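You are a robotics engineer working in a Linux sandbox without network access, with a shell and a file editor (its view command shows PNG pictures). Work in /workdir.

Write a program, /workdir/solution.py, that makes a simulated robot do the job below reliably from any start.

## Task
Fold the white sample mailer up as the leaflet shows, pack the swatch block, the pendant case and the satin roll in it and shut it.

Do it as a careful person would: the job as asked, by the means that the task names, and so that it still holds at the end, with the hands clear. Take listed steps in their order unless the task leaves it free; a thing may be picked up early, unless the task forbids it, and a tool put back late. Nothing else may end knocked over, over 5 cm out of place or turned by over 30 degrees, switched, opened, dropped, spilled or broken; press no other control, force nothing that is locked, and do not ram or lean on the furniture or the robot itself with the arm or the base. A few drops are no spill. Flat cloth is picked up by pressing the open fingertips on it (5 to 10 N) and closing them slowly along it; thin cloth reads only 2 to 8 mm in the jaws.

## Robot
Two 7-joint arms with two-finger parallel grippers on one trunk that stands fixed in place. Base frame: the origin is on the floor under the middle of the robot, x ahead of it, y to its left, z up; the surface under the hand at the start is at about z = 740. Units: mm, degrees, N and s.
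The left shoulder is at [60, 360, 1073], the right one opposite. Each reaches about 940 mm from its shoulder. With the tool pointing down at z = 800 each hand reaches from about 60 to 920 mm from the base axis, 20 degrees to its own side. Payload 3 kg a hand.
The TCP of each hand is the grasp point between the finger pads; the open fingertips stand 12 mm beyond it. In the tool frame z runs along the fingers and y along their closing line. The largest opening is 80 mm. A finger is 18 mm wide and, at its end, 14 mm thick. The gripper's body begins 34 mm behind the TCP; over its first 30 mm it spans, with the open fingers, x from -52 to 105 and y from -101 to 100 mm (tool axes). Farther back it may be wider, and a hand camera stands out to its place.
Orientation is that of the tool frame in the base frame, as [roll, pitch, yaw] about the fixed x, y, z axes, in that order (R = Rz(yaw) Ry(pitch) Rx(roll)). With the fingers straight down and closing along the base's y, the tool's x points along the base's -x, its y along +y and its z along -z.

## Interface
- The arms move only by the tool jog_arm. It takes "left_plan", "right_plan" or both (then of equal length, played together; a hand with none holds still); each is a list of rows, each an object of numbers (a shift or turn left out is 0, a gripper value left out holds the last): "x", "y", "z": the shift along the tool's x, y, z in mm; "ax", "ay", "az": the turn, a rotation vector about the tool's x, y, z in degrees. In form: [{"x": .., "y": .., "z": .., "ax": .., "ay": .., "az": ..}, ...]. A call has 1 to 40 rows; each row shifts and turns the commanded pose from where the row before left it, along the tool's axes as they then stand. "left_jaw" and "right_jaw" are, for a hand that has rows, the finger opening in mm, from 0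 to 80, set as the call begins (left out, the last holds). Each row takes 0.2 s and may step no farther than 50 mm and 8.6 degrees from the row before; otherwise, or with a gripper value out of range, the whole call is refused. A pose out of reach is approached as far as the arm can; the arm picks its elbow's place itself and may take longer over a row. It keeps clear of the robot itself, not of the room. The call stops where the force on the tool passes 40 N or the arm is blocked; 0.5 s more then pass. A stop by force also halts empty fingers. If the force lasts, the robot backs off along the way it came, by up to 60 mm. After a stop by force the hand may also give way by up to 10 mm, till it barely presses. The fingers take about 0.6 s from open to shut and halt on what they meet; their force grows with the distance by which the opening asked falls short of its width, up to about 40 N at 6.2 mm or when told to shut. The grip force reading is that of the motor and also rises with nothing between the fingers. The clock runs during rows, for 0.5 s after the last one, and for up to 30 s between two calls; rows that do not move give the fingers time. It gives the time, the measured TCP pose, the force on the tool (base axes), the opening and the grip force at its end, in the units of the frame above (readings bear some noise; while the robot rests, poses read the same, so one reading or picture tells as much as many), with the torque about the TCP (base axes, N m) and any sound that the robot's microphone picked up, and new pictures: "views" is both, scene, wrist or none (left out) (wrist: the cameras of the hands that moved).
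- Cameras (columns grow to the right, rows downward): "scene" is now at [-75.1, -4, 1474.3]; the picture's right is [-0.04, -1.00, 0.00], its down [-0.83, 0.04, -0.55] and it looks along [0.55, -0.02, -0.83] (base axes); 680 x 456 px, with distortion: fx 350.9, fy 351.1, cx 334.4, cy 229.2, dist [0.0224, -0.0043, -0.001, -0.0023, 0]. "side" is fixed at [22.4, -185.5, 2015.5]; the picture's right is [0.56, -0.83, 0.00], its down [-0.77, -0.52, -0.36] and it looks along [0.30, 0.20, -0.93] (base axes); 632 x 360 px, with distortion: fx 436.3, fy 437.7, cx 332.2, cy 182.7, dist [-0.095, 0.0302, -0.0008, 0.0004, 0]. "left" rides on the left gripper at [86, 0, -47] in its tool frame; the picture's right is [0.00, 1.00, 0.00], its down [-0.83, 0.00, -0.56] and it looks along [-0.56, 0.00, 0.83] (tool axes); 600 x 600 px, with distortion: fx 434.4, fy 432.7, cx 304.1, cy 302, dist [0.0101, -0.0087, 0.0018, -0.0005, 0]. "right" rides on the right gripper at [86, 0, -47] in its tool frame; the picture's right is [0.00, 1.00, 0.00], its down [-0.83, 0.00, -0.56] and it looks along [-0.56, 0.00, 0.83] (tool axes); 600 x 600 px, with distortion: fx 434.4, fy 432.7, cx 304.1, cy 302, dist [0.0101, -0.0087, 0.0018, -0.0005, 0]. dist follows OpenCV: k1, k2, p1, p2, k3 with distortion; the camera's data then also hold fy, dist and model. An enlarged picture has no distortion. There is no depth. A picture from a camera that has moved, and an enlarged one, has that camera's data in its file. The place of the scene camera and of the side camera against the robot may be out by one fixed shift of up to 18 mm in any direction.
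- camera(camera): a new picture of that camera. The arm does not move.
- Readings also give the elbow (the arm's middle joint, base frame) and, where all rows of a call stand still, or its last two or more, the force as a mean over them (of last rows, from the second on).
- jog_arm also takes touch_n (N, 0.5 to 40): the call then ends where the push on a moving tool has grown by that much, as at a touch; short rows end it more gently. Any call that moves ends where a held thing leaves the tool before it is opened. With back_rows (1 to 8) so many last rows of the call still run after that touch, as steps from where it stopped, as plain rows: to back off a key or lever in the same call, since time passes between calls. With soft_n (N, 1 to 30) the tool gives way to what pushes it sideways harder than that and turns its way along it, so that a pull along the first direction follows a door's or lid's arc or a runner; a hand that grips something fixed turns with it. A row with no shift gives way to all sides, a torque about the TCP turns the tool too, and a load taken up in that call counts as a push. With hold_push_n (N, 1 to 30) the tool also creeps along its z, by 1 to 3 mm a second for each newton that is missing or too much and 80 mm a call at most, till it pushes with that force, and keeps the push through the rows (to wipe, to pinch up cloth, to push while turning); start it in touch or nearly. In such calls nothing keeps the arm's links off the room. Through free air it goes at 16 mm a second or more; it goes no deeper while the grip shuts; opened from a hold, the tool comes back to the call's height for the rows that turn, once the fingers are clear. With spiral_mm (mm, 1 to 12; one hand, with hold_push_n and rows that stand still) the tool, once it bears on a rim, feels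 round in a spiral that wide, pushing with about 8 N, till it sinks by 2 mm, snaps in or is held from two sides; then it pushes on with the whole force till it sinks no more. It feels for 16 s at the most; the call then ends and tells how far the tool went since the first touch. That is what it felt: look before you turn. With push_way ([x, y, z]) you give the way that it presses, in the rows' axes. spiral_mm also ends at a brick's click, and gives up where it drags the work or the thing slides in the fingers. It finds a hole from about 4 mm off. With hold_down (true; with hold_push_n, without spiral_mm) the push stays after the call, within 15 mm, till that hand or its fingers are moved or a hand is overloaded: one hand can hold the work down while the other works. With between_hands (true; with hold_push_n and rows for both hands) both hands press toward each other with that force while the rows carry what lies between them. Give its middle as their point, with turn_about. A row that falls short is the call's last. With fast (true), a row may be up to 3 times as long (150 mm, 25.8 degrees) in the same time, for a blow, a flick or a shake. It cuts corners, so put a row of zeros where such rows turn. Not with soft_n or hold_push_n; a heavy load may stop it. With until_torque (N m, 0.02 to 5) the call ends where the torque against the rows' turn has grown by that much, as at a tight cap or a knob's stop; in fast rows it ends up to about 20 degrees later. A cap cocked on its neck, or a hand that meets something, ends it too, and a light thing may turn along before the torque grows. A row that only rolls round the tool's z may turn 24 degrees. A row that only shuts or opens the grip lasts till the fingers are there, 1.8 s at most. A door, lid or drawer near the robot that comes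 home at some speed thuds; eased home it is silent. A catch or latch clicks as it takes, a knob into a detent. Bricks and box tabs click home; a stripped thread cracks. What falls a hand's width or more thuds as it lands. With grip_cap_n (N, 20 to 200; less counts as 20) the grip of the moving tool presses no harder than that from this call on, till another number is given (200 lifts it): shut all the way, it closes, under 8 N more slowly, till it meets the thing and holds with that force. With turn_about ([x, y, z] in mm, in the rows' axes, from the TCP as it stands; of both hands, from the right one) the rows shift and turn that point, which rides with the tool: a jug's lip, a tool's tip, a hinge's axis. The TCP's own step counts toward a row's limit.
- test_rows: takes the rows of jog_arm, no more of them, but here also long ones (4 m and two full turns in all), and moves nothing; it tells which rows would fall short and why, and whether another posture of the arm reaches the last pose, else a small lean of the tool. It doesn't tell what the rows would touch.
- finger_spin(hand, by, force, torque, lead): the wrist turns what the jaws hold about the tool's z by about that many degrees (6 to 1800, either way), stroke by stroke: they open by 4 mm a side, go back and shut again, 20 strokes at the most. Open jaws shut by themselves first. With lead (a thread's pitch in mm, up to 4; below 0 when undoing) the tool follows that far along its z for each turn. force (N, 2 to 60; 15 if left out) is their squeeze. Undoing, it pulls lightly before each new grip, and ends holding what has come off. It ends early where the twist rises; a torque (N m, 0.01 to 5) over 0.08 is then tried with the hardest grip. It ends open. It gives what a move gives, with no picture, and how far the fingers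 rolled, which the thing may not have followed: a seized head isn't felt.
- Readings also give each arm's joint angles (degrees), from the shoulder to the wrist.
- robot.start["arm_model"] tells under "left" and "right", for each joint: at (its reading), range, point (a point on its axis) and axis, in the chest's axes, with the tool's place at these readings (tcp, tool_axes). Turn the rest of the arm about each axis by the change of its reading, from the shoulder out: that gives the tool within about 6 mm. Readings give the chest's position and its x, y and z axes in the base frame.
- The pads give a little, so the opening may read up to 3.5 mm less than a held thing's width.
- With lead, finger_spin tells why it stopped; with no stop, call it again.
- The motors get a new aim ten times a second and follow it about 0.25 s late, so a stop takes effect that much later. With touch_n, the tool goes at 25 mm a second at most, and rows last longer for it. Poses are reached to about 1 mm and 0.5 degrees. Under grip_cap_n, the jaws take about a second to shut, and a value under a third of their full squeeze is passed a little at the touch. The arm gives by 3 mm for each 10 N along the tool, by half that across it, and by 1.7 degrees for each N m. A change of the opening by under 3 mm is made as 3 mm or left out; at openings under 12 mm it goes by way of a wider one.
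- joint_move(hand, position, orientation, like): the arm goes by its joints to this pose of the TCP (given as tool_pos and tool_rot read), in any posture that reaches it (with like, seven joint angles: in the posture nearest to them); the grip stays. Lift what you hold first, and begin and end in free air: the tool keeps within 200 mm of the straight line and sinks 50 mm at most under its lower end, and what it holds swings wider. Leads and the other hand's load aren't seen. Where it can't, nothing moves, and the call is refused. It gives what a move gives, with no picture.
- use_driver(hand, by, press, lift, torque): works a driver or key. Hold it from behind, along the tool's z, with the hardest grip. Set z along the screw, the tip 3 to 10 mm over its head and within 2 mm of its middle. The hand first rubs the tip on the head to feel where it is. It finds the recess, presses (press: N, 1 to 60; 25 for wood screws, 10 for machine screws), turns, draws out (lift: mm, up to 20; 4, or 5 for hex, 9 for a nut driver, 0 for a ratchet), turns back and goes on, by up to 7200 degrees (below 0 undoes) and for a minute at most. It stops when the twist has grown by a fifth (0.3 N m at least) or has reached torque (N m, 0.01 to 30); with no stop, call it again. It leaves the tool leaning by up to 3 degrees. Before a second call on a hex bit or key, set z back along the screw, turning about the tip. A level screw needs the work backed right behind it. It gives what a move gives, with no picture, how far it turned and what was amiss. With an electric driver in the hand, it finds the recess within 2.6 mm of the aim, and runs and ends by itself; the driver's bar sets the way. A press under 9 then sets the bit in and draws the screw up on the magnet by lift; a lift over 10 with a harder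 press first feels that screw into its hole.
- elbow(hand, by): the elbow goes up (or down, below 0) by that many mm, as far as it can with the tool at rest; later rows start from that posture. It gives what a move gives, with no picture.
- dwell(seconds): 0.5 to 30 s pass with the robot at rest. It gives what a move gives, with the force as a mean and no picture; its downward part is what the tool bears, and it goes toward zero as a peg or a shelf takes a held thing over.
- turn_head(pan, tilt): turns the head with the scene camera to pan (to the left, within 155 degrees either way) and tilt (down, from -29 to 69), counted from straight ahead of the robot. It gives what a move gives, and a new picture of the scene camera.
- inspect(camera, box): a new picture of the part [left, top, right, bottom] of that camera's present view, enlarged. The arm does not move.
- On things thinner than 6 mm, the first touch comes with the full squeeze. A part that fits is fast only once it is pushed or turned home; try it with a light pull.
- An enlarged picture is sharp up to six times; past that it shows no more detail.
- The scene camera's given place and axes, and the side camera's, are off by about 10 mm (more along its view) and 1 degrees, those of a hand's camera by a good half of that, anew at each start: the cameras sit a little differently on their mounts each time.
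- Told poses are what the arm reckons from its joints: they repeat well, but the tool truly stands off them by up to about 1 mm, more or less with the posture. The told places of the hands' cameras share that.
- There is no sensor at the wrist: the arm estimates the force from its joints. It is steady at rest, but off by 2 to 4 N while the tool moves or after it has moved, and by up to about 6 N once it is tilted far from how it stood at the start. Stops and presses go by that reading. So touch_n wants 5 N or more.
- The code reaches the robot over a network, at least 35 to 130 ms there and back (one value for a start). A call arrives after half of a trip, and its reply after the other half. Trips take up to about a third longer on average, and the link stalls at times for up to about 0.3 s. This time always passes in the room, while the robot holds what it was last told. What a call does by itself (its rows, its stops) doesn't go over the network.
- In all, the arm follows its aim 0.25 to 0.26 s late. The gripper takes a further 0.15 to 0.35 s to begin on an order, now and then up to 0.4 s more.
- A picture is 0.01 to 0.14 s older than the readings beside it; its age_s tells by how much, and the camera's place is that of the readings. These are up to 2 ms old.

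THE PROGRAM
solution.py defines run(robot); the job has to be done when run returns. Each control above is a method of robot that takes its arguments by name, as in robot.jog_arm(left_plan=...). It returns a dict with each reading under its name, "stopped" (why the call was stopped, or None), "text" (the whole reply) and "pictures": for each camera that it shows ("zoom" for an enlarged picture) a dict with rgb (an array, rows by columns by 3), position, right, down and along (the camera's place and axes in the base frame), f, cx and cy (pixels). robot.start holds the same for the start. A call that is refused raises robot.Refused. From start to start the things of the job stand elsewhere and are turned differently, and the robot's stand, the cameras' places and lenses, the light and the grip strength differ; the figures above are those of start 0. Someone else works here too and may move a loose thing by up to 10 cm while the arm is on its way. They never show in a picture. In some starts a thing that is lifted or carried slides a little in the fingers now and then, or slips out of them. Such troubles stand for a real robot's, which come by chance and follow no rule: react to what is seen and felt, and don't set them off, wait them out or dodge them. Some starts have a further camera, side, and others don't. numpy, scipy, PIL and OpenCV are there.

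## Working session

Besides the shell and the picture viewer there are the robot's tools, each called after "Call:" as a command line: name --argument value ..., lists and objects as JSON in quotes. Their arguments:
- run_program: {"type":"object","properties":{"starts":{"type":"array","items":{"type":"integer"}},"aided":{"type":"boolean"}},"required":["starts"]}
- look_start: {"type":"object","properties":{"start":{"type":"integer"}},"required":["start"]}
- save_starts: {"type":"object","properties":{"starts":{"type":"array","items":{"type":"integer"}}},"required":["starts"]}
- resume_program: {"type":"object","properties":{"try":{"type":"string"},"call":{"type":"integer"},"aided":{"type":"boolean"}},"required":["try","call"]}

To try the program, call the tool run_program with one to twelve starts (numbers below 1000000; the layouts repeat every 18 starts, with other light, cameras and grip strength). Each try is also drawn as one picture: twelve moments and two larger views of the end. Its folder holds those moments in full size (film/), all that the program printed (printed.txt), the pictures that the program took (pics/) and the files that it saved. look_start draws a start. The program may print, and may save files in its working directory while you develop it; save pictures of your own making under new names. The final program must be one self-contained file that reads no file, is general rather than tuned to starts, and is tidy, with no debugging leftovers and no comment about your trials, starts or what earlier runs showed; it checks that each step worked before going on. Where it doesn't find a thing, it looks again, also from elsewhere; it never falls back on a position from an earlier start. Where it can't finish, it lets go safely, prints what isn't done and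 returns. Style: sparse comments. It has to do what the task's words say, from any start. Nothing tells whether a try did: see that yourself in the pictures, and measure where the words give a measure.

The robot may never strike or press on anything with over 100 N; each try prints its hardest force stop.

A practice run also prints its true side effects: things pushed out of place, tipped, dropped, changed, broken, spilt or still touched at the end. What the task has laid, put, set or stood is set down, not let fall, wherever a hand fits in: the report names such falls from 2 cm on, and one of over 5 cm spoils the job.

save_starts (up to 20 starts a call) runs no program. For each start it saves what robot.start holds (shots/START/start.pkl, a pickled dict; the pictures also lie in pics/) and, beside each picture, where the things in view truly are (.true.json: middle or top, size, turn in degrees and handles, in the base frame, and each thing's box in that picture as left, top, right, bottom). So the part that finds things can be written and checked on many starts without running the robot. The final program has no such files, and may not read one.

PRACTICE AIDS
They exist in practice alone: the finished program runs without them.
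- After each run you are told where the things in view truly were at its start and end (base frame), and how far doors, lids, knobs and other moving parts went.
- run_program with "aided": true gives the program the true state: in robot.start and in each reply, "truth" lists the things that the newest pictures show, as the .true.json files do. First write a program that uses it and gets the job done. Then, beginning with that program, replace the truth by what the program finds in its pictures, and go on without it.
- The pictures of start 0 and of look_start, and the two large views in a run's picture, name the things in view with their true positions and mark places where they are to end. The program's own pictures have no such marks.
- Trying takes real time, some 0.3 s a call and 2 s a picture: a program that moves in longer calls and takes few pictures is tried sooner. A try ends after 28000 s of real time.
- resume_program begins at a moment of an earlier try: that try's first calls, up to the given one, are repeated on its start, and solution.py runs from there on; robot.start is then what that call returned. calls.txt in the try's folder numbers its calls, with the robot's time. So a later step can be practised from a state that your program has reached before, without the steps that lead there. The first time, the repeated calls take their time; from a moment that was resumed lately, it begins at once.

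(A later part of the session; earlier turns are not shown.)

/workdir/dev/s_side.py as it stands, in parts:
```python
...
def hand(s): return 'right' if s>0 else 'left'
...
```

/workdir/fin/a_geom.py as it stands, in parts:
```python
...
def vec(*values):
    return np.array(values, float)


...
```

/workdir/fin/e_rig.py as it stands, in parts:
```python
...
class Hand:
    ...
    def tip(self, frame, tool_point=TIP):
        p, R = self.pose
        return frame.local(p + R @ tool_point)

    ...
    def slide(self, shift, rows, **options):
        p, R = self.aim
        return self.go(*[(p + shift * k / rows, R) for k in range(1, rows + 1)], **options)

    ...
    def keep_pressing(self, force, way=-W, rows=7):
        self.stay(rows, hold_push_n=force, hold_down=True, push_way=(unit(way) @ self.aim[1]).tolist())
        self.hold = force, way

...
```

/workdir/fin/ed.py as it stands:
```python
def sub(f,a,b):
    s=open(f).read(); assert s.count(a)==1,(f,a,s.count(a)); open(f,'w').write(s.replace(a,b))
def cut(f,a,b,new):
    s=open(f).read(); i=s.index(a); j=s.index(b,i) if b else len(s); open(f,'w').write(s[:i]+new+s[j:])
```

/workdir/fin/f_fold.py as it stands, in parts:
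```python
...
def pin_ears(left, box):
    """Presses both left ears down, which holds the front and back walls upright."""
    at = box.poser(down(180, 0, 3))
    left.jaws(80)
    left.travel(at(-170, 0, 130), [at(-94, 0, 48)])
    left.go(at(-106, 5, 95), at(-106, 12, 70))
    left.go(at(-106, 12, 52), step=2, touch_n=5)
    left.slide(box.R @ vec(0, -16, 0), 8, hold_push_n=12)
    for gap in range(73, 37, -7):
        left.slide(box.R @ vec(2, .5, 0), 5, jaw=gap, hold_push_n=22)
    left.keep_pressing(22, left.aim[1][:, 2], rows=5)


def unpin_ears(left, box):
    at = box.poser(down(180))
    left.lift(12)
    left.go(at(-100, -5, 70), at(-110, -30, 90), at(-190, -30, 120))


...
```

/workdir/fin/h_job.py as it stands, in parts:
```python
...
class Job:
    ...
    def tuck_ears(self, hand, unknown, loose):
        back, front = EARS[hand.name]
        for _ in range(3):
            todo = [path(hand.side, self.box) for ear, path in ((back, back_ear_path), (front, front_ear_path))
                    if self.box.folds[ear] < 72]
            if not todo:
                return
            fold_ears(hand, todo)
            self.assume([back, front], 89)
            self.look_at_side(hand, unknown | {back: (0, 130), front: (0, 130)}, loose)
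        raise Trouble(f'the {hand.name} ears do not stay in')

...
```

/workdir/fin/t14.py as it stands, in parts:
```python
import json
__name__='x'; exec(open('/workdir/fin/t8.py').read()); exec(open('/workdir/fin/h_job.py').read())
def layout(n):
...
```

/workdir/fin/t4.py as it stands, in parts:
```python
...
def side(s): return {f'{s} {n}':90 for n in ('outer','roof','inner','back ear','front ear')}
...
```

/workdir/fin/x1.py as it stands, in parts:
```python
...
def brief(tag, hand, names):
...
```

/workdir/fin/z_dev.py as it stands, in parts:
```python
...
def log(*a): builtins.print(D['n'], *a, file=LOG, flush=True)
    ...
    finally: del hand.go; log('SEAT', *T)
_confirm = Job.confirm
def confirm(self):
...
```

```bash
cd /workdir/fin; cat c_see.py; ls /workdir/runs | tail -30; ls /workdir/shots | head -50 | tr '\n' ' '
```

```text
# ---------------------------------------------------------------- seeing

def read(image, pixels):
    """The image's values at these pixels; NaN outside it."""
    flat = np.nan_to_num(pixels, nan=-9).reshape(-1, 2).astype(np.float32)
    block = np.pad(flat, ((0, -len(flat) % 1024), (0, 0))).reshape(-1, 1024, 2)
    values = cv2.remap(image, block, None, cv2.INTER_LINEAR, borderValue=np.nan)
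    return values.ravel()[:len(flat)].reshape(pixels.shape[:-1])


class View:
    """A picture with its camera. The correction shifts and turns the camera in its own axes."""

    def __init__(self, picture, correction=np.zeros(6)):
        self.told = np.array(picture['position'], float)
        self.told_axes = np.array([picture[k] for k in ('right', 'down', 'along')], float)
        self.focal = vec(picture['f'], picture.get('fy') or picture['f'])
        self.middle = vec(picture['cx'], picture['cy'])
        self.lens = np.array(picture['dist'] if picture.get('dist') is not None else np.zeros(5), float)
        self.rgb = cv2.GaussianBlur(np.asarray(picture['rgb'], np.float32), (0, 0), .7)
        self.hidden = np.zeros(self.rgb.shape[:2], np.uint8)
        self.correct(correction)

    def correct(self, correction):
        self.eye = self.told + correction[:3] @ self.told_axes
        self.axes = Rotation.from_rotvec(correction[3:], degrees=True).as_matrix() @ self.told_axes

    def project(self, points):
        x, y, z = np.moveaxis((points - self.eye) @ self.axes.T, -1, 0)
        z = np.where(z > 5, z, np.nan)
        x, y = x / z, y / z
        k1, k2, p1, p2, k3 = self.lens
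        r = np.minimum(x * x + y * y, 1.6)
        gain = 1 + r * (k1 + r * (k2 + r * k3))
        return np.stack([x * gain + 2 * p1 * x * y + p2 * (r + 2 * x * x),
                         y * gain + 2 * p2 * x * y + p1 * (r + 2 * y * y)], -1) * self.focal + self.middle

    def on_level(self, pixels, z):
        """Where the rays through these pixels meet the level z."""
        K = np.array([[self.focal[0], 0, self.middle[0]], [0, self.focal[1], self.middle[1]], [0, 0, 1]])
        flat = cv2.undistortPoints(np.array(pixels, float).reshape(-1, 1, 2), K, self.lens)[:, 0]
        rays = np.c_[flat, np.ones(len(flat))] @ self.axes
        return self.eye + rays * ((z - self.eye[2]) / np.minimum(rays[:, 2:], -1e-3))

    def hide_hull(self, points):
        pixels = self.project(points)
        pixels = np.clip(pixels[np.isfinite(pixels).all(1)], -4000, 4000).astype(np.int32)
        if len(pixels) > 2:
            hull = cv2.convexHull(pixels)
            cv2.fillConvexPoly(self.hidden, hull, 1)
            cv2.polylines(self.hidden, [hull], True, 1, 9)

    def hide_spheres(self, centres, radii):
        for centre, radius in zip(centres, radii):
            R = axes(centre - self.eye, self.axes[0] + .3 * self.axes[1])
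            ring = np.arange(0, 360, 30)[:, None]
            self.hide_hull(centre + radius * (cos(ring) * R[:, 0] + sin(ring) * R[:, 1]))

    def masked(self, image):
        return np.where(self.hidden > 0, np.nan, image).astype(np.float32)

    def channel(self, index):
        return self.masked(self.rgb[..., index])

    def not_table(self):
        """Near 0 on the green table and near 1 on white card, in light or shade."""
        red, green, blue = np.moveaxis(cv2.GaussianBlur(self.rgb, (0, 0), 1.2) + 4, -1, 0)
        tint = np.log(green / red)
        candidates = tint[(tint > .12) & (green > .85 * blue) & (self.hidden == 0)]
        table = np.median(candidates) if len(candidates) > 200 else .25
        return self.masked(np.clip((table - .05 - tint) / .13, 0, 1))


def best_placement(view, image, inside, outside, frame, reach, step, turns):
    """The shift and turn of the frame that make the image brightest inside and darkest outside."""
    grid = np.arange(-reach, reach + step / 2, step)
    shifts = np.array([(x, y, 0) for x in grid for y in grid])
    points = frame.local(np.stack([inside, outside]))
    best = (-np.inf, None, None)
    for yaw in frame.yaw + np.asarray(turns):
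        placed = Frame(frame.centre, yaw).point(points)
        values = read(image, view.project(placed + shifts[:, None, None]))
        scores = np.nan_to_num(values[:, 0] - values[:, 1]).mean(1)
        if scores.max() > best[0]:
            best = (scores.max(), frame.centre + shifts[scores.argmax()], yaw)
    return best


def find_edges(view, image, points, outward, window):
    """For each point: the picture's bright-to-dark step near it, its normal and its strength."""
    pixels = view.project(points)
    normals = unit(view.project(points + .5 * outward) - pixels)
    offsets = np.arange(-window - 1, window + 1.25, .5)
    lines = pixels[:, None] + offsets[:, None] * normals[:, None]
    sideways = (normals[:, ::-1] * (1, -1))[:, None]
    profile = sum(read(image, lines + k * sideways) for k in (-1.5, 0, 1.5)) / 3
    seen = np.isfinite(profile).all(1)
    profile = np.nan_to_num(profile)
    fall, offsets = profile[:, :-2] - profile[:, 2:], offsets[1:-1]
    peaks = (fall[:, 1:-1] >= fall[:, :-2]) & (fall[:, 1:-1] > fall[:, 2:])
    merit = np.where(peaks, fall[:, 1:-1], 0) * np.exp(-.5 * (offsets[1:-1] / window) ** 2)
    k, rows = merit.argmax(1) + 1, np.arange(len(points))
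    before, top, after = fall[rows, k - 1], fall[rows, k], fall[rows, k + 1]
    offset = offsets[k] + .25 * (before - after) / np.minimum(before - 2 * top + after, -1e-6)
    strength = np.clip((top / (profile[rows, k + 1] + 10) - .03) / .07, 0, 1) * (merit.max(1) > 0)
    strength = np.where(seen, strength, np.nan)
    return pixels + np.clip(offset, -window, window)[:, None] * normals, normals, strength


def settle(misses, start, spread, weights, values, scale):
    """A robust least-squares step for values that are expected within spread of start."""
    for _ in range(2):
        miss = misses(values)
        J = np.column_stack([(misses(values + .02 * d) - miss) / .02 for d in np.eye(len(values))])
        w = weights / (1 + (miss / scale) ** 2) ** 2
        prior = 1 / np.square(spread)
        values = values - np.linalg.solve(J.T @ (w[:, None] * J) + np.diag(prior),
                                          J.T @ (w * miss) + prior * (values - start))
    return values


def visible_edges(view, mailer, panels=None):
    """Edge samples that should show as a step from white card to something darker."""
    walled_in = [NAMES.index(f'{side} {ear}') for side in HANDS for ear in ('front ear', 'back ear')
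                 if mailer.folds[side + ' roof'] > 60]
    index = np.flatnonzero(np.isin(EDGE_PANEL, panels or range(len(NAMES))) & ~np.isin(EDGE_PANEL, walled_in))
    panel, flat = EDGE_PANEL[index], EDGE_POINT[index].copy()
    R = mailer.panels()[0][panel]
    to_eye = unit(view.eye - mailer.place(panel, flat))
    facing = dot(R[:, :, 2], to_eye)
    flat[:, 2] += 1.5 * np.sign(facing)
    points = mailer.place(panel, flat)
    normal = np.einsum('nij,nj->ni', R, EDGE_NORMAL[index])
    outward = unit(np.cross(np.cross(R[:, :, 2], normal), to_eye))
    outward *= np.sign(dot(outward, normal))[:, None]
    inner = mailer.first_hit(view.eye, points - 1.5 * outward, panel)
    outer = mailer.first_hit(view.eye, points + 3.5 * outward, panel)
    against_table = np.isinf(outer) & ~EDGE_SLOT[index] & (panel_at(flat[:, :2] + 3.5 * EDGE_NORMAL[index, :2]) != panel)
    dark_cut = EDGE_CUT[index] & (dot(normal, to_eye) > .55) & (outer > 1.02)
    slot = EDGE_SLOT[index] & (outer > .995)
    keep = (np.abs(facing) > .12) & (inner > .995) & (against_table | dark_cut | slot)
    return panel[keep], flat[keep], points[keep], outward[keep], against_table[keep]


def match_edges(view, mailer, window, panels=None):
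    """Pairs edge samples with edges in the picture; gives their misses as a function, and weights."""
    panel, flat, points, outward, _ = visible_edges(view, mailer, panels)
    found, normals, strength = find_edges(view, view.channel(0), points, outward, window)
    keep = np.nan_to_num(strength) > 0
    panel, flat, found, normals = panel[keep], flat[keep], found[keep], normals[keep]
    return (lambda m: dot(view.project(m.place(panel, flat)) - found, normals)), strength[keep]


def support(view, mailer, panels=None, window=2.0):
    """How many of the edge samples in view the picture bears out, and how many are in view."""
    _, _, points, outward, _ = visible_edges(view, mailer, panels)
    if not len(points):
        return 0.0, 0
    found, normals, strength = find_edges(view, view.channel(0), points, outward, window)
    off = np.abs(dot(found - view.project(points), normals))
    return np.nansum(strength * (1 - .5 * (off / window) ** 2)), int(np.isfinite(strength).sum())


def quality(view, mailer):
    good, count = support(view, mailer)
    return good / max(count, 60)


def search_mailer(view, mailer, reach, step, turns, panels=None):
    _, _, points, outward, against_table = visible_edges(view, mailer, panels)
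    points, outward = points[against_table], outward[against_table]
    if len(points) < 10:
        return mailer
    every = max(1, len(points) // 120)
    points, outward = points[::every], outward[::every] * max(4, .8 * step)
    return mailer.moved(*best_placement(view, view.not_table(), points - outward, points + outward,
                                        mailer, reach, step, turns)[1:])


def merit(view, mailer, panels=None, window=2.0):
    good, count = support(view, mailer, panels, window)
    return good - .35 * count


def scan_fold(view, mailer, name, limits, known):
    """The mailer with each of the three angles of a crease that the known panels bear out best."""
    panels = [i for i in carried_by(name) if i in known]
    angles = np.arange(limits[0], limits[1] + .1, 1.0 if name in ('back', 'lid') else 2.5)
    scores = np.array([merit(view, mailer.folded({name: angle}), panels, 3.0) for angle in angles])
    scores -= .02 * np.abs(angles - mailer.folds[name])
    peaks = [k for k in np.argsort(-scores) if scores[k] >= scores[max(0, k - 3):k + 4].max()]
    return [mailer.folded({name: angles[k]}) for k in peaks[:3]]


def refine_mailer(view, mailer, free, windows, panels=None):
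    def build(values):
        return Mailer(values[:2], values[2], mailer.folds | dict(zip(free, values[3:])))

    start = values = vec(*mailer.centre[:2], mailer.yaw, *[mailer.folds[name] for name in free])
    for window in windows:
        misses, weights = match_edges(view, build(values), window, panels)
        if len(weights) < 15:
            break
        values = settle(lambda v: misses(build(v)), start, [10, 10, 4] + [1.5] * len(free), weights, values, window / 2)
    return build(values)


def scan_folds(view, mailer, unknown):
    """Likely angles of the unknown creases: one trusts the guesses for creases yet to come, the others do not."""
    others, pending = [mailer] * (len(unknown) > 1), list(unknown)
    while pending:
        name = pending.pop(0)
        known = panels_without(pending)
        mailer = scan_fold(view, mailer, name, unknown[name], range(len(NAMES)))[0]
        others = [fit for other in others for fit in scan_fold(view, other, name, unknown[name], known)]
        others = sorted(others, key=lambda fit: -merit(view, fit, known, 3.0))[:3]
    return [mailer, *others]


def fit_mailer(view, guess, unknown, loose=(), reach=30, turn_reach=6):
    """Fits the mailer's place, the unknown creases (name -> range) and the loose ones (known roughly)."""
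    found, steady = guess, panels_without(unknown)
    if reach > 30:
        found = search_mailer(view, found, reach, 8, np.arange(-turn_reach, turn_reach + 1, 4), steady)
    found = search_mailer(view, found, min(reach, 30), 4, range(-6, 7, 2), steady)
    found = refine_mailer(view, found, [name for name in loose if NAMES.index(name) in steady], (7, 4, 2.5), steady)
    places = [found, guess] if math.dist(found.centre, guess.centre) > 3 else [found]
    fits = [refine_mailer(view, fit, [*unknown, *loose], (6, 4, 2.5, 2))
            for place in places for fit in scan_folds(view, place, unknown)]
    best = max(fits, key=lambda fit: merit(view, fit))
    return best, quality(view, best)


def fit_side(view, mailer, side):
    """A side may lie flat, be half raised, have sprung open, be hooked over its ears or stand."""
    outer, roof, inner = WALLS[side]
    shapes = [mailer.folded({roof: a, inner: b}) for a, b in ((4, 2), (14, 10), (30, 25), (52, 52), (70, 108), (89, 90))]
    fits = [refine_mailer(view, scan_fold(view, shape, outer, (0, 92), range(len(NAMES)))[0], WALLS[side], (6, 4, 2.5))
            for shape in shapes]
    return max(fits, key=lambda fit: merit(view, fit))


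def calibrate(views, blank):
    """Fits the flat blank's place and both hand cameras' mounting errors to (hand, view) pairs."""
    def apply(values):
        for (hand, view), arm_error in zip(views, values[15:].reshape(-1, 6)):
            view.correct((values[3:9] if hand == 'left' else values[9:15]) + arm_error)
        return blank.moved(values[:2], values[2])

    def misses(values):
        mailer = apply(values)
        return np.concatenate([miss(mailer) for miss, _ in matches])

    spread = [20, 20, 5] + 2 * [4, 4, 4, .5, .5, .5] + len(views) * [.5, .5, .5, .07, .07, .07]
    start = values = np.r_[blank.centre[:2], blank.yaw, np.zeros(len(spread) - 3)]
    for window in (16, 10, 6, 4, 2.5, 2):
        matches = [match_edges(view, apply(values), window) for _, view in views]
        values = settle(misses, start, spread, np.concatenate([w for _, w in matches]), values, window / 2)
    return apply(values), {'left': values[3:9], 'right': values[9:15]}


def align(view, seen, blank):
    """The correction that makes a camera see the blank where it is known to lie."""
    def misses(values):
        view.correct(values)
        return (view.project(blank.place(EDGE_PANEL, EDGE_POINT)) - pixels).ravel()

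    pixels = view.project(seen.place(EDGE_PANEL, EDGE_POINT))
    start = values = np.zeros(6)
    for _ in range(2):
        values = settle(misses, start, [10, 10, 10, 1, 1, 1], np.full(pixels.size, .05), values, 50)
    return values


106_start2
106_start4
107_start0
108_start15
109_start15
110_start0
110_start2
110_start4
110_start7
111_start7
112_start7
113_start0
113_start1
113_start2
113_start7
114_start10
114_start11
114_start12
114_start13
114_start3
114_start5
114_start6
114_start8
115_start3
116_start11
117_start11
118_start5
119_start5
120_start5
121_start5
0 1 10 11 12 13 14 15 16 17 2 3 4 5 6 7 8 9 
```

```bash
cd /workdir/fin; tail -18 x1.py; W=200 ./lg 4 . | tail -70
```

```text
def r(tag):
    brief(tag, D['job'].right, ['front', 'back', 'right front ear', 'right outer', 'right roof', 'right inner'])
def run(robot):
    j = Job(robot); left, right, box = j.left, j.right, j.box
    right.stay(8, jaw=15, hold_push_n=22, jolts=True); r('open')
    right.lift(8); r('l')
    for u in (107, 106):
        right.go(at_side(right, box, u, 13)); r(u)
        right.stay(6, hold_push_n=30, jolts=True); r('30')
        for k in range(4):
            s = right.go(raised(right.aim, -.7), jolts=True)
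            if s: break
        r('deep')
        if right.tip(box)[2] < 10.3: return
        right.lift(12)
    left.lift(16); r('left off')
    right.go(at_side(right, box, 107, 15)); r('up')
    right.stay(8, hold_push_n=25, jolts=True); r('25')
== runs/118_start5 216 419.0 s camera
209 x |  F=91.6 B=91.6 lid=-36.8 Lfe=101.6 Lbe=102.5 Rfe=89.7 Rbe=89.7 Ro=90.1 Rt=68.3 Ri=111.7 | m [-0.5  0.7] ('l', [-1.0, -1.0, 21.0], [-94.1, 1.1, 48.0], 37.8) ('r', [7.0, -4.0, 22.0], [104.8, 1.1
209 right front ear (89.7, array([104.7, -38.8,  26. ]))
209 right back ear (89.7, array([105.3,  39.2,  26. ]))
209 right inner (111.7, array([101.5,   0.2,  31. ]))
209 right outer (90.1, array([107.5,   0.2,  28. ]))
209 right roof (68.3, array([104.5,   0.2,  56. ]))
== runs/119_start5 232 434.6 s camera
208 open |  F=91.6 B=91.6 Lfe=101.6 Lbe=102.6 Ro=89.9 Rt=69.2 Ri=106.2 | m [-0.5  0.7] ('l', [-1.0, -1.0, 21.0], [-94.1, 1.1, 48.0], 37.8) ('r', [5.0, -4.0, 24.0], [104.2, 1.5, 12.2], 15.4)
210 30 |  F=91.6 B=91.6 Lfe=101.4 Lbe=102.5 Ro=89.9 Rt=69.5 Ri=105.9 | m [-0.5  0.7] ('l', [-0.0, -2.0, 22.0], [-94.3, 1.1, 48.0], 37.5) ('r', [7.0, -6.0, 29.0], [103.9, 1.5, 12.1], 15.4)
211 False ('l', [-0.0, -2.0, 22.0], [-94.3, 1.1, 48.0]) ('r', [8.0, -7.0, 31.0], [103.9, 1.5, 12.1]) lag [0.0, 0.0, 0.6]
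212 False ('l', [-0.0, -2.0, 22.0], [-94.3, 1.1, 48.0]) ('r', [8.0, -7.0, 31.0], [103.9, 1.6, 12.1]) lag [-0.0, 0.1, 1.2]
213 False ('l', [-0.0, -2.0, 22.0], [-94.4, 1.1, 48.0]) ('r', [9.0, -8.0, 33.0], [103.8, 1.6, 12.1]) lag [-0.1, 0.1, 1.8]
214 False ('l', [-0.0, -2.0, 22.0], [-94.4, 1.2, 48.0]) ('r', [10.0, -9.0, 36.0], [103.7, 1.7, 12.0]) lag [-0.2, 0.2, 2.3]
215 False ('l', [-1.0, -2.0, 22.0], [-94.4, 1.2, 48.0]) ('r', [10.0, -8.0, 36.0], [103.7, 1.7, 12.0]) lag [-0.2, 0.2, 2.9]
216 deep |  F=91.6 B=91.7 Lfe=101.3 Lbe=102.4 Ro=89.8 Rt=69.9 Ri=105.5 | m [-0.5  0.7] ('l', [-1.0, -2.0, 22.0], [-94.4, 1.2, 48.0], 37.5) ('r', [10.0, -8.0, 36.0], [103.7, 1.7, 12.0], 15.1)
219 22 |  F=91.6 B=91.6 Lfe=101.3 Lbe=102.4 Ro=89.8 Rt=69.6 Ri=105.7 | m [-0.5  0.7] ('l', [-1.0, -3.0, 24.0], [-94.5, 1.2, 48.0], 37.5) ('r', [5.0, -3.0, 22.0], [103.8, 1.9, 12.1], 15.4)
223 left off |  F=91.6 B=91.6 Lfe=85.7 Lbe=102.2 Ro=89.8 Rt=69.6 Ri=105.7 | m [-0.5  0.7] ('l', [-1.0, 2.0, 7.0], [-94.4, -0.2, 49.2], 38.1) ('r', [6.0, -4.0, 23.0], [103.7, 1.9, 12.1], 15.4)
225 28 |  F=91.6 B=91.6 Lfe=85.5 Lbe=102.3 Ro=89.8 Rt=69.9 Ri=105.4 | m [-0.5  0.7] ('l', [-1.0, 1.0, 7.0], [-94.4, -0.2, 49.2], 38.1) ('r', [7.0, -4.0, 29.0], [103.5, 2.0, 12.0], 15.1)
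== runs/120_start5 232 432.8 s camera
207 open [91.6, 91.6, 89.7, 90.0, 69.2, 106.2] m [-0.5  0.7] [5.0, -4.0, 24.0] tip [104.2, 1.5, 12.2] lag [0.0, 0.0, 0.0]
209 0 [91.6, 91.6, 89.7, 89.9, 69.3, 106.2] m [-0.5  0.7] [0.0, -2.0, 17.0] tip [104.4, 1.5, 12.3] lag [0.0, 0.0, 0.0]
211 1 [91.6, 91.6, 89.7, 89.8, 69.4, 106.1] m [-0.5  0.7] [-1.0, -2.0, 20.0] tip [104.4, 1.5, 12.2] lag [0.0, 0.0, 0.0]
213 2 [91.6, 91.6, 89.7, 89.8, 69.5, 106.0] m [-0.5  0.7] [-4.0, -1.0, 18.0] tip [104.6, 1.5, 12.3] lag [0.0, 0.0, 0.0]
215 3 [91.6, 91.6, 89.6, 89.6, 69.8, 105.8] m [-0.5  0.7] [-6.0, -1.0, 19.0] tip [104.8, 1.5, 12.3] lag [0.0, 0.0, 0.0]
217 4 [91.6, 91.6, 89.6, 89.6, 69.8, 105.8] m [-0.5  0.7] [-7.0, -1.0, 22.0] tip [104.9, 1.6, 12.2] lag [0.0, 0.0, 0.0]
219 5 [91.6, 91.6, 89.6, 89.6, 69.8, 105.8] m [-0.5  0.7] [-11.0, 0.0, 19.0] tip [105.0, 1.5, 12.3] lag [0.0, 0.0, 0.0]
221 6 [91.6, 91.6, 89.6, 89.6, 69.8, 105.8] m [-0.5  0.7] [-11.0, -0.0, 20.0] tip [105.1, 1.3, 12.2] lag [0.0, 0.0, 0.0]
223 lifted [91.6, 91.6, 89.6, 89.9, 69.4, 110.3] m [0.5 0.7] [-10.0, 0.0, 5.0] tip [108.2, 0.9, 12.3] lag [0.0, 0.0, 0.0]
225 again [91.6, 91.6, 89.7, 90.0, 69.3, 110.6] m [0.5 0.7] [-5.0, -5.0, 22.0] tip [108.2, 1.0, 12.1] lag [0.0, 0.0, 0.0]
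== runs/121_start5 248 439.4 s camera
207 open [91.6, 91.6, 89.7, 90.0, 69.2, 106.2] m [-0.5  0.7] [5.0, -4.0, 24.0] tip [104.2, 1.5, 12.2] lag [0.0, 0.0, 0.0]
209 l [91.6, 91.6, 89.7, 89.9, 68.8, 106.5] m [-0.5  0.7] [0.0, -1.0, 7.0] tip [104.2, 0.8, 12.5] lag [0.0, 0.0, 0.0]
211 107 [91.6, 91.6, 89.6, 89.9, 68.8, 109.0] m [-0.5  0.7] [-4.0, 1.0, 5.0] tip [106.1, -0.5, 12.6] lag [-0.9, -0.4, -0.4]
213 30 [91.6, 91.7, 89.6, 89.8, 70.0, 107.7] m [-0.5  0.7] [4.0, -5.0, 29.0] tip [105.3, 0.2, 12.0] lag [0.0, 0.0, 0.0]
218 deep [91.6, 91.7, 89.6, 89.8, 70.2, 107.4] m [-0.5  0.7] [8.0, -8.0, 36.0] tip [105.1, 0.3, 12.0] lag [-0.2, 0.1, 2.8]
221 106 [91.6, 91.6, 89.6, 89.8, 69.7, 107.9] m [-0.5  0.7] [-1.0, -1.0, 10.0] tip [105.8, 0.0, 12.3] lag [-0.2, -0.0, -0.7]
223 30 [91.6, 91.7, 89.6, 89.8, 70.2, 107.3] m [-0.5  0.7] [9.0, -8.0, 33.0] tip [105.1, 0.4, 12.0] lag [0.0, 0.0, 0.0]
228 deep [91.6, 91.7, 89.6, 89.7, 70.3, 107.2] m [-0.5  0.7] [7.0, -8.0, 34.0] tip [105.0, 0.6, 12.0] lag [-0.1, 0.2, 2.8]
233 left off [91.6, None, 89.6, 89.8, 69.7, 107.7] m [-0.5  1.7] [-1.0, -1.0, 11.0] tip [105.5, 0.3, 12.2] lag [-0.1, -0.0, 0.0]
237 up [91.6, None, 89.6, 89.8, 69.6, 107.7] m [1.5 0.7] [-1.0, -3.0, 7.0] tip [107.6, -0.4, 12.5] lag [0.5, -0.4, -2.5]
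241 25 [91.6, None, 89.6, 89.8, 70.2, 107.1] m [1.5 0.7] [4.0, -4.0, 23.0] tip [106.7, 0.5, 12.2] lag [0.0, 0.0, 0.0]
```

View /workdir/pics/a.png

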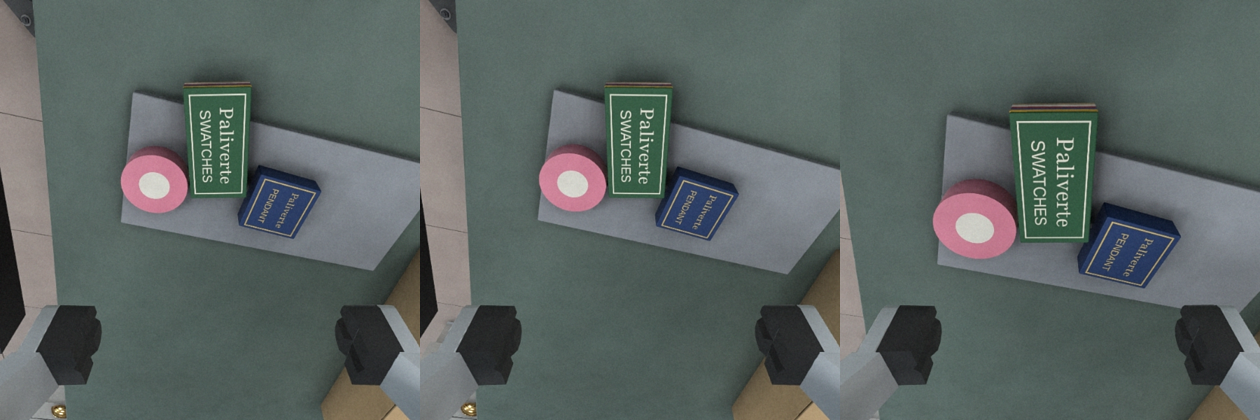

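```bash
cd /workdir/fin; cat > /tmp/e.py <<'EOF'
from ed import *
sub('f_fold.py',"""    left.keep_pressing(22, left.aim[1][:, 2], rows=5)
""","""    # Walls that are pressed past upright get in the way of the side that is rolled over them.
    for force in (22, 18, 15, 12):
        left.keep_pressing(force, left.aim[1][:, 2], rows=5)
        if left.tip(box)[2] > 49.4:
            break
""")
sub('h_job.py',"if self.box.folds[ear] < 72]","if self.box.folds[ear] < 79]")
EOF
PYTHONPATH=. python3 /tmp/e.py; cd /workdir; grep -h "< pin_ears" runs/11[34]*/log.txt; grep -E "FIT right" runs/114_start5/log.txt | head; cd fin; ./mk run=114_start5 at=pin_ears; grep -n "pin_ears" ../runs/114_start5/log.txt
```

```text
157   < pin_ears None ('l', [-95.0, -0.1, 51.5], 37.2)
157   < pin_ears None ('l', [-95.3, -0.4, 50.1], 36.8)
158   < pin_ears None ('l', [-95.4, 0.4, 50.8], 37.0)
189   < pin_ears None ('l', [-96.6, 1.2, 51.1], 37.8)
157   < pin_ears None ('l', [-94.9, 0.6, 50.5], 37.5)
158   < pin_ears None ('l', [-95.8, -0.6, 49.8], 37.0)
157   < pin_ears None ('l', [-95.8, -0.2, 50.6], 37.4)
158   < pin_ears None ('l', [-94.3, -0.5, 50.0], 37.0)
158   < pin_ears None ('l', [-96.3, 0.1, 47.8], 37.5)
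288   < pin_ears None ('l', [-96.0, 3.0, 48.4], 38.4)
158   < pin_ears None ('l', [-94.8, -0.2, 51.5], 37.2)
159   < pin_ears None ('l', [-94.9, 0.0, 51.5], 37.8)
5 FIT right q0.43 [423. 178.] -113 mv [6. 0.] err [-6.4 -4. ] -0.8
164 FIT right q0.88 [458. 211.] -90 mv [1. 0.] err [-0.6 -0.3] -0.2 F 89/92 B 92/92 lid -37/-38 tuck -3/-1 Rfe 1 Rbe -1
178 FIT right q0.80 [457. 210.] -90 mv [ 1. -0.] err [ 0.2 -0.7] -0.3 lid -34/-38 tuck -3 Rfe 101/100 Rbe 105/104
269 FIT right q0.87 [460. 211.] -90 mv [-0.  2.] err [ 0.1 -0.3] -0.5 F 73/77 B 66/67 lid -18/-19 tuck -3/-1 Ro 51/51 Rt 89/39 Ri 89/67
291 FIT right q0.73 [458. 206.] -91 mv [ 4. -1.] err [-0.4  0.9] -0.5 F 88/92 B 92/92 lid -40/-41 Lfe 102/94 Lbe 102/96
310 FIT right q0.62 [464. 220.] -93 mv [-14.   6.] err [-0.2  0.5] -0.3 F 73/77 B 65/65 lid -20/-22 Ro 40/41 Rt 89/41 Ri 90/69
334 FIT right q0.77 [441. 222.] -89 mv [ -1. -23.] err [-0.4  0.1] 0.1 F 73/77 B 48/45 lid -25/-21 Ro 42/41 Rt 53/37 Ri 53/64
resume 114_start5 144
23:144 > pin_ears left
24:158   < pin_ears None ('l', [-96.3, 0.1, 47.8], 37.5)
35:258 > unpin_ears left
39:274 > pin_ears left
40:288   < pin_ears None ('l', [-96.0, 3.0, 48.4], 38.4)
45:299 > unpin_ears left
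49:315 > pin_ears left
```

```bash
cd /workdir/fin; ./mk run=114_start5 at=lock_right last=lock_left
```

```text
resume 114_start5 105
```

Call:
resume_program --try "114_start5" --call 105 --aided true

```text
start 5: the program ran to its end; ended at 550 s after 186 calls; force stops 0; side effects: none; picture: runs/122_start5/film.png
truly, at the start (base frame, mm): white sample mailer middle [424.0, 171.0, 741.0], turned -112.0 degrees; swatch block middle [413.0, -383.0, 758.0], turned -161.0 degrees; white sample mailer inside top [428.0, 169.0, 743.0], turned -112.0 degrees; pendant case middle [389.0, -302.0, 758.0], turned -168.0 degrees; satin roll middle [365.0, -220.0, 758.0], turned -164.0 degrees; mailing box lid middle [782.0, -315.0, 900.0], turned to 25.6 degrees (shut 0.0, open 125.0); white sample mailer left lid wing middle [651.0, 203.0, 741.0], turned to 0.0 degrees (shut 90.0, open 0.0); white sample mailer lid middle [604.0, 97.0, 741.0], turned to 0.0 degrees (shut 90.0, open 0.0); sample board middle [389.0, -302.0, 744.0], turned -164.0 degrees; white sample mailer tuck flap middle [690.0, 61.0, 741.0], turned to 0.0 degrees (shut 90.0, open 0.0); white sample mailer left back ear middle [566.0, 260.0, 741.0], turned to 0.0 degrees (shut 90.0, open 0.0); white sample mailer back wall middle [515.0, 133.0, 741.0], turned to -0.0 degrees (shut 90.0, open 0.0); leaflet middle [917.0, 97.0, 873.0], turned -88.0 degrees; white sample mailer right lid wing middle [563.0, -12.0, 741.0], turned to 0.0 degrees (shut 90.0, open 0.0); mailing box middle [785.0, -315.0, 781.0], turned 89.0 degrees; white sample mailer left outer wall middle [476.0, 295.0, 741.0], turned to 0.0 degrees (shut 90.0, open 0.0)
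truly, at the end (base frame, mm): white sample mailer middle [465.0, 215.0, 741.0], turned -93.0 degrees; swatch block middle [413.0, -383.0, 758.0], turned -161.0 degrees; white sample mailer inside top [469.0, 215.0, 743.0], turned -93.0 degrees; pendant case middle [389.0, -302.0, 758.0], turned -168.0 degrees; satin roll middle [365.0, -220.0, 758.0], turned -164.0 degrees; white sample mailer left lid wing middle [568.0, 327.0, 863.0], turned to -0.4 degrees (shut 90.0, open 0.0); white sample mailer left wall top middle [470.0, 320.0, 794.0], turned to 93.5 degrees (shut 90.0, open 0.0); white sample mailer left front ear middle [430.0, 322.0, 767.0], turned to 89.6 degrees (shut 90.0, open 0.0); white sample mailer left outer wall middle [470.0, 324.0, 768.0], turned to 89.5 degrees (shut 90.0, open 0.0); white sample mailer left inner wall middle [470.0, 317.0, 768.0], turned to 85.7 degrees (shut 90.0, open 0.0); white sample mailer left back ear middle [510.0, 319.0, 767.0], turned to 89.6 degrees (shut 90.0, open 0.0); orange t-shirt middle [571.0, 818.0, 776.0], its own corners (two of the hem, then the upper outer ends) [[575.0, 739.0, 745.0], [567.0, 811.0, 745.0], [669.0, 867.0, 745.0], [494.0, 763.0, 745.0]], the middle of its top edge [593.0, 902.0, 749.0], 20% lying open
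truly, parts that move: mailing box lid turns from 0 (shut) to 125 (open) degrees: 25.6 at the start, 25.6 to 25.6 on the way, 25.6 at the end; white sample mailer left lid wing turns from 90 (shut) to 0 (open) degrees: 0 at the start, -0.4 to 0.2 on the way, -0.4 at the end; white sample mailer lid turns from 90 (shut) to 0 (open) degrees: 0 at the start, -38.1 to 25.5 on the way, -19.9 at the end; white sample mailer tuck flap turns from 90 (shut) to 0 (open) degrees: 0 at the start, -1.1 to 4.4 on the way, -0.9 at the end; white sample mailer left back ear turns from 90 (shut) to 0 (open) degrees: 0 at the start, -1.7 to 170.3 on the way, 89.6 at the end; white sample mailer back wall turns from 90 (shut) to 0 (open) degrees: -0 at the start, -0 to 135.2 on the way, 89.4 at the end; white sample mailer right lid wing turns from 90 (shut) to 0 (open) degrees: 0 at the start, 0 to 1.4 on the way, 1.2 at the end; white sample mailer left outer wall turns from 90 (shut) to 0 (open) degrees: 0 at the start, 0 to 90.5 on the way, 89.5 at the end
The mailer is folded, packed and shut.
```

```bash
cd /workdir/fin; W=200 ./lg 1 'FIT|<|SEAT|STOP|PRINT|HEARD|LEANT'
```

```text
== runs/122_start5 291 549.8 s joint_move
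119 FIT left q0.90 [458. 211.] -90 mv [ 1. -2.] err [-0.3  0.3] -0.1 F 75/76 B 61/61 lid 1/-0
130 FIT left q0.93 [457. 211.] -90 mv [-0. -1.] err [-0.5 -0.7] -0.1 F 76/76 B 61/61 lid 0/-0 Lfe -1 Lbe -2
144 FIT left q0.91 [458. 211.] -90 mv [1. 0.] err [ 0.2 -0.4] -0.1 F 70/70 B 59/58 lid -0/-0 Lfe 87 Lbe 91/91
161   < pin_ears None ('l', [-95.3, -0.0, 48.5], 38.1)
167 FIT right q0.88 [458. 211.] -90 mv [0. 1.] err [0.5 0.3] -0.2 F 87/90 B 92/92 lid -38/-38 Rfe 0 Rbe -2
181 FIT right q0.82 [459. 210.] -90 mv [1. 1.] err [0.3 1.1] -0.3 lid -34/-38 Rfe 90/89 Rbe 101/100
208   < roll_side None ('r', [98.6, 0.6, 16.0], 24.1)
213 HEARD click, click
217 SEAT 20.2/100.8/17.0 16.5/102.2/17.2 13.2/103.8/17.4 10.1/105.2/17.3 9.5/105.7/16.9 9.5/105.8/12.4 9.5/106.4/11.1 15.4/105.9/9.8 15.4/105.6/9.7
217   < seat_side None ('r', [105.6, 1.8, 9.7], 15.4)
228 FIT right q0.84 [464. 213.] -93 mv [-3.  5.] err [-0.3 -0.1] -0.6 lid -20/-20
239   < clamp_side None ('r', [103.7, -51.3, 10.0], 9.2)
242 FIT left q0.86 [464. 215.] -93 mv [-2.  0.] err [-0.3 -0.6] 0.0 lid -20/-20 Lfe 87 Lbe 91
269   < roll_side None ('l', [-98.4, 8.2, 15.6], 24.4)
275 HEARD click, click
278 SEAT 19.0/101.4/17.2 17.4/102.1/17.3 14.0/103.5/17.9 11.2/104.9/17.8 9.2/106.2/17.4 9.5/105.8/10.5 9.5/106.1/10.2 15.4/106.2/9.3 15.4/106.2/9.2
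278   < seat_side None ('l', [-106.2, 10.0, 9.2], 15.4)
289 FIT left q0.71 [464. 214.] -93 mv [ 1. -0.] err [ 0.6 -1. ] -0.4 lid -20/-20 Lt 89/94
291 PRINT The mailer is folded, packed and shut.
```

```bash
cd /workdir/fin; cat > /tmp/e.py <<'EOF'
from ed import *
cut('f_fold.py',"    for gap in range(73, 37, -7):","def unpin_ears","""    # Closing the fingers draws the walls upright. Past upright, they would be in the way of the side.
    for gap in (73, 66, 59, 52, 47, 42, 38):
        left.slide(box.R @ vec(1.7, .4, 0), 5, jaw=gap, hold_push_n=22)
        if left.tip(box)[2] < 51:
            break
    left.keep_pressing(22, left.aim[1][:, 2], rows=5)


""")
sub('z_dev.py',"_confirm = Job.confirm","""_pin = pin_ears
def pin_ears(hand, box):
    go = hand.go; T = []
    def g(*p, **k):
        r = go(*p, **k); t = hand.tip(box); T.append('%.0f/%.1f' % (hand.gap, t[2])); return r
    hand.go = g
    try: _pin(hand, box)
    finally: del hand.go; log('PIN', *T[3:])
_confirm = Job.confirm""")
EOF
PYTHONPATH=. python3 /tmp/e.py; cat ../runs/114_start5/states.txt | cut -c1-30 | head -14 | tr '\n' ';'
cp x_common.py x1.py; cat >> x1.py <<'EOF'
def run(robot):
    j = Job(robot); left, right, box = j.left, j.right, j.box
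    go = left.slide
    def g(*p, **k):
        r = go(*p, **k); brief('%.0f' % left.gap, left, ['front', 'back', 'left front ear', 'left back ear']); return r
    left.slide = g
    pin_ears(left, box); brief('end', left, ['front', 'back', 'left front ear', 'left back ear'])
EOF
./mk run=114_start5 at=pin_ears extra=x1.py
```

```text
20 raise_front {"box": [[424.9;20 pin_for_front {"box": [[424;31 fold_front {"box": [[424.97;51 raise_back {"box": [[436.86;51 carry {"box": [[436.8641137;67 pin_for_back {"box": [[460.;75 fold_back {"box": [[460.462;105 lock_right {"box": [[460.6;105 carry {"box": [[460.603641;120 pin_side {"box": [[457.778;130 fold_ears {"box": [[457.07;144 pin_ears {"box": [[457.251;164 fold_ears {"box": [[457.73;178 roll_side {"box": [[457.27;resume 114_start5 144
```

Call:
resume_program --try "114_start5" --call 144 --aided true

```text
start 5: the program ran to its end; ended at 322 s after 38 calls; force stops 0; side effects: sample mailer left front ear is still touched; sample mailer left back ear is still touched; sample mailer right side is still touched; sample mailer lid is still touched; sample mailer left dust is still touched; picture: runs/123_start5/film.png
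truly, at the start (base frame, mm): white sample mailer middle [424.0, 171.0, 741.0], turned -112.0 degrees; swatch block middle [413.0, -383.0, 758.0], turned -161.0 degrees; white sample mailer inside top [428.0, 169.0, 743.0], turned -112.0 degrees; pendant case middle [389.0, -302.0, 758.0], turned -168.0 degrees; satin roll middle [365.0, -220.0, 758.0], turned -164.0 degrees; mailing box lid middle [782.0, -315.0, 900.0], turned to 25.6 degrees (shut 0.0, open 125.0); white sample mailer left lid wing middle [651.0, 203.0, 741.0], turned to 0.0 degrees (shut 90.0, open 0.0); white sample mailer lid middle [604.0, 97.0, 741.0], turned to 0.0 degrees (shut 90.0, open 0.0); sample board middle [389.0, -302.0, 744.0], turned -164.0 degrees; white sample mailer tuck flap middle [690.0, 61.0, 741.0], turned to 0.0 degrees (shut 90.0, open 0.0); white sample mailer left back ear middle [566.0, 260.0, 741.0], turned to 0.0 degrees (shut 90.0, open 0.0); white sample mailer back wall middle [515.0, 133.0, 741.0], turned to -0.0 degrees (shut 90.0, open 0.0); leaflet middle [917.0, 97.0, 873.0], turned -88.0 degrees; white sample mailer right lid wing middle [563.0, -12.0, 741.0], turned to 0.0 degrees (shut 90.0, open 0.0); mailing box middle [785.0, -315.0, 781.0], turned 89.0 degrees; white sample mailer left outer wall middle [476.0, 295.0, 741.0], turned to 0.0 degrees (shut 90.0, open 0.0)
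truly, at the end (base frame, mm): white sample mailer middle [458.0, 211.0, 741.0], turned -90.0 degrees; swatch block middle [413.0, -383.0, 758.0], turned -161.0 degrees; white sample mailer inside top [462.0, 211.0, 743.0], turned -90.0 degrees; pendant case middle [389.0, -302.0, 758.0], turned -168.0 degrees; satin roll middle [365.0, -220.0, 758.0], turned -164.0 degrees; white sample mailer right outer wall middle [458.0, 76.0, 741.0], turned to -0.1 degrees (shut 90.0, open 0.0); white sample mailer right wall top middle [458.0, 46.0, 741.0], turned to 0.6 degrees (shut 90.0, open 0.0); white sample mailer left front ear middle [418.0, 312.0, 767.0], turned to 96.6 degrees (shut 90.0, open 0.0); white sample mailer left back ear middle [498.0, 311.0, 767.0], turned to 98.7 degrees (shut 90.0, open 0.0); white sample mailer right inner wall middle [458.0, 17.0, 742.0], turned to 0.0 degrees (shut 90.0, open 0.0); white sample mailer left outer wall middle [458.0, 346.0, 742.0], turned to 0.0 degrees (shut 90.0, open 0.0); white sample mailer right front ear middle [385.0, 74.0, 767.0], turned to -1.1 degrees (shut 90.0, open 0.0); white sample mailer right back ear middle [530.0, 74.0, 767.0], turned to -1.2 degrees (shut 90.0, open 0.0); white sample mailer left wall top middle [458.0, 376.0, 742.0], turned to -0.0 degrees (shut 90.0, open 0.0); white sample mailer left inner wall middle [458.0, 405.0, 742.0], turned to -0.0 degrees (shut 90.0, open 0.0); white sample mailer left lid wing middle [570.0, 327.0, 855.0], turned to -0.3 degrees (shut 90.0, open 0.0)
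truly, parts that move: mailing box lid turns from 0 (shut) to 125 (open) degrees: 25.6 at the start, 25.6 to 25.6 on the way, 25.6 at the end; white sample mailer left lid wing turns from 90 (shut) to 0 (open) degrees: 0 at the start, -0.3 to 0.2 on the way, -0.3 at the end; white sample mailer lid turns from 90 (shut) to 0 (open) degrees: 0 at the start, -0.2 to 0 on the way, -0.2 at the end; white sample mailer tuck flap turns from 90 (shut) to 0 (open) degrees: 0 at the start, -1.1 to 0 on the way, -1.1 at the end; white sample mailer left back ear turns from 90 (shut) to 0 (open) degrees: 0 at the start, -1.3 to 170.1 on the way, 98.7 at the end; white sample mailer back wall turns from 90 (shut) to 0 (open) degrees: -0 at the start, -0 to 67.7 on the way, 58.8 at the end; white sample mailer right lid wing turns from 90 (shut) to 0 (open) degrees: 0 at the start, 0 to 0.2 on the way, 0.2 at the end; white sample mailer left outer wall turns from 90 (shut) to 0 (open) degrees: 0 at the start, 0 to 0.1 on the way, 0 at the end
```

```bash
cd /workdir/fin; W=200 ./lg 1 .
```

```text
== runs/123_start5 182 322.0 s camera
144 > pin_ears left
154 79 [None, None, 85.4, 87.7] m [0.1 0.7] [-0.0, -3.0, 8.0] tip [-106.4, -4.2, 60.1] lag [0.0, 0.0, 0.0]
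158 71 [None, None, 86.3, 88.4] m [0.1 0.7] [-3.0, -5.0, 22.0] tip [-105.8, -3.0, 58.1] lag [0.0, 0.0, 0.0]
162 64 [None, None, 88.6, 90.1] m [0.1 0.7] [-3.0, -7.0, 22.0] tip [-104.3, -2.6, 56.6] lag [0.0, 0.0, 0.0]
166 57 [None, None, 90.3, 91.9] m [0.1 0.7] [-3.0, -7.0, 23.0] tip [-103.1, -1.7, 54.9] lag [0.0, 0.0, 0.0]
170 51 [None, None, 91.9, 93.5] m [0.1 0.7] [-3.0, -5.0, 21.0] tip [-101.6, -1.5, 52.8] lag [0.0, 0.0, 0.0]
174 46 [86.3, None, 94.4, 95.9] m [0.1 0.7] [-3.0, -4.0, 22.0] tip [-99.9, -0.9, 51.5] lag [0.0, 0.0, 0.0]
178 41 [89.5, None, 95.7, 97.8] m [0.1 0.7] [-2.0, -3.0, 21.0] tip [-98.7, -0.4, 49.4] lag [0.0, 0.0, 0.0]
179 PIN 80/70.0 80/67.3 79/60.1 71/58.1 64/56.6 57/54.9 51/52.8 46/51.5 41/49.4 41/49.1
179   < pin_ears None ('l', [-98.1, -0.2, 49.1], 41.2)
182 end [89.9, None, 96.6, 98.7] m [0.1 0.7] [-2.0, -5.0, 22.0] tip [-98.1, -0.2, 49.1] lag [0.0, 0.0, 0.0]
```

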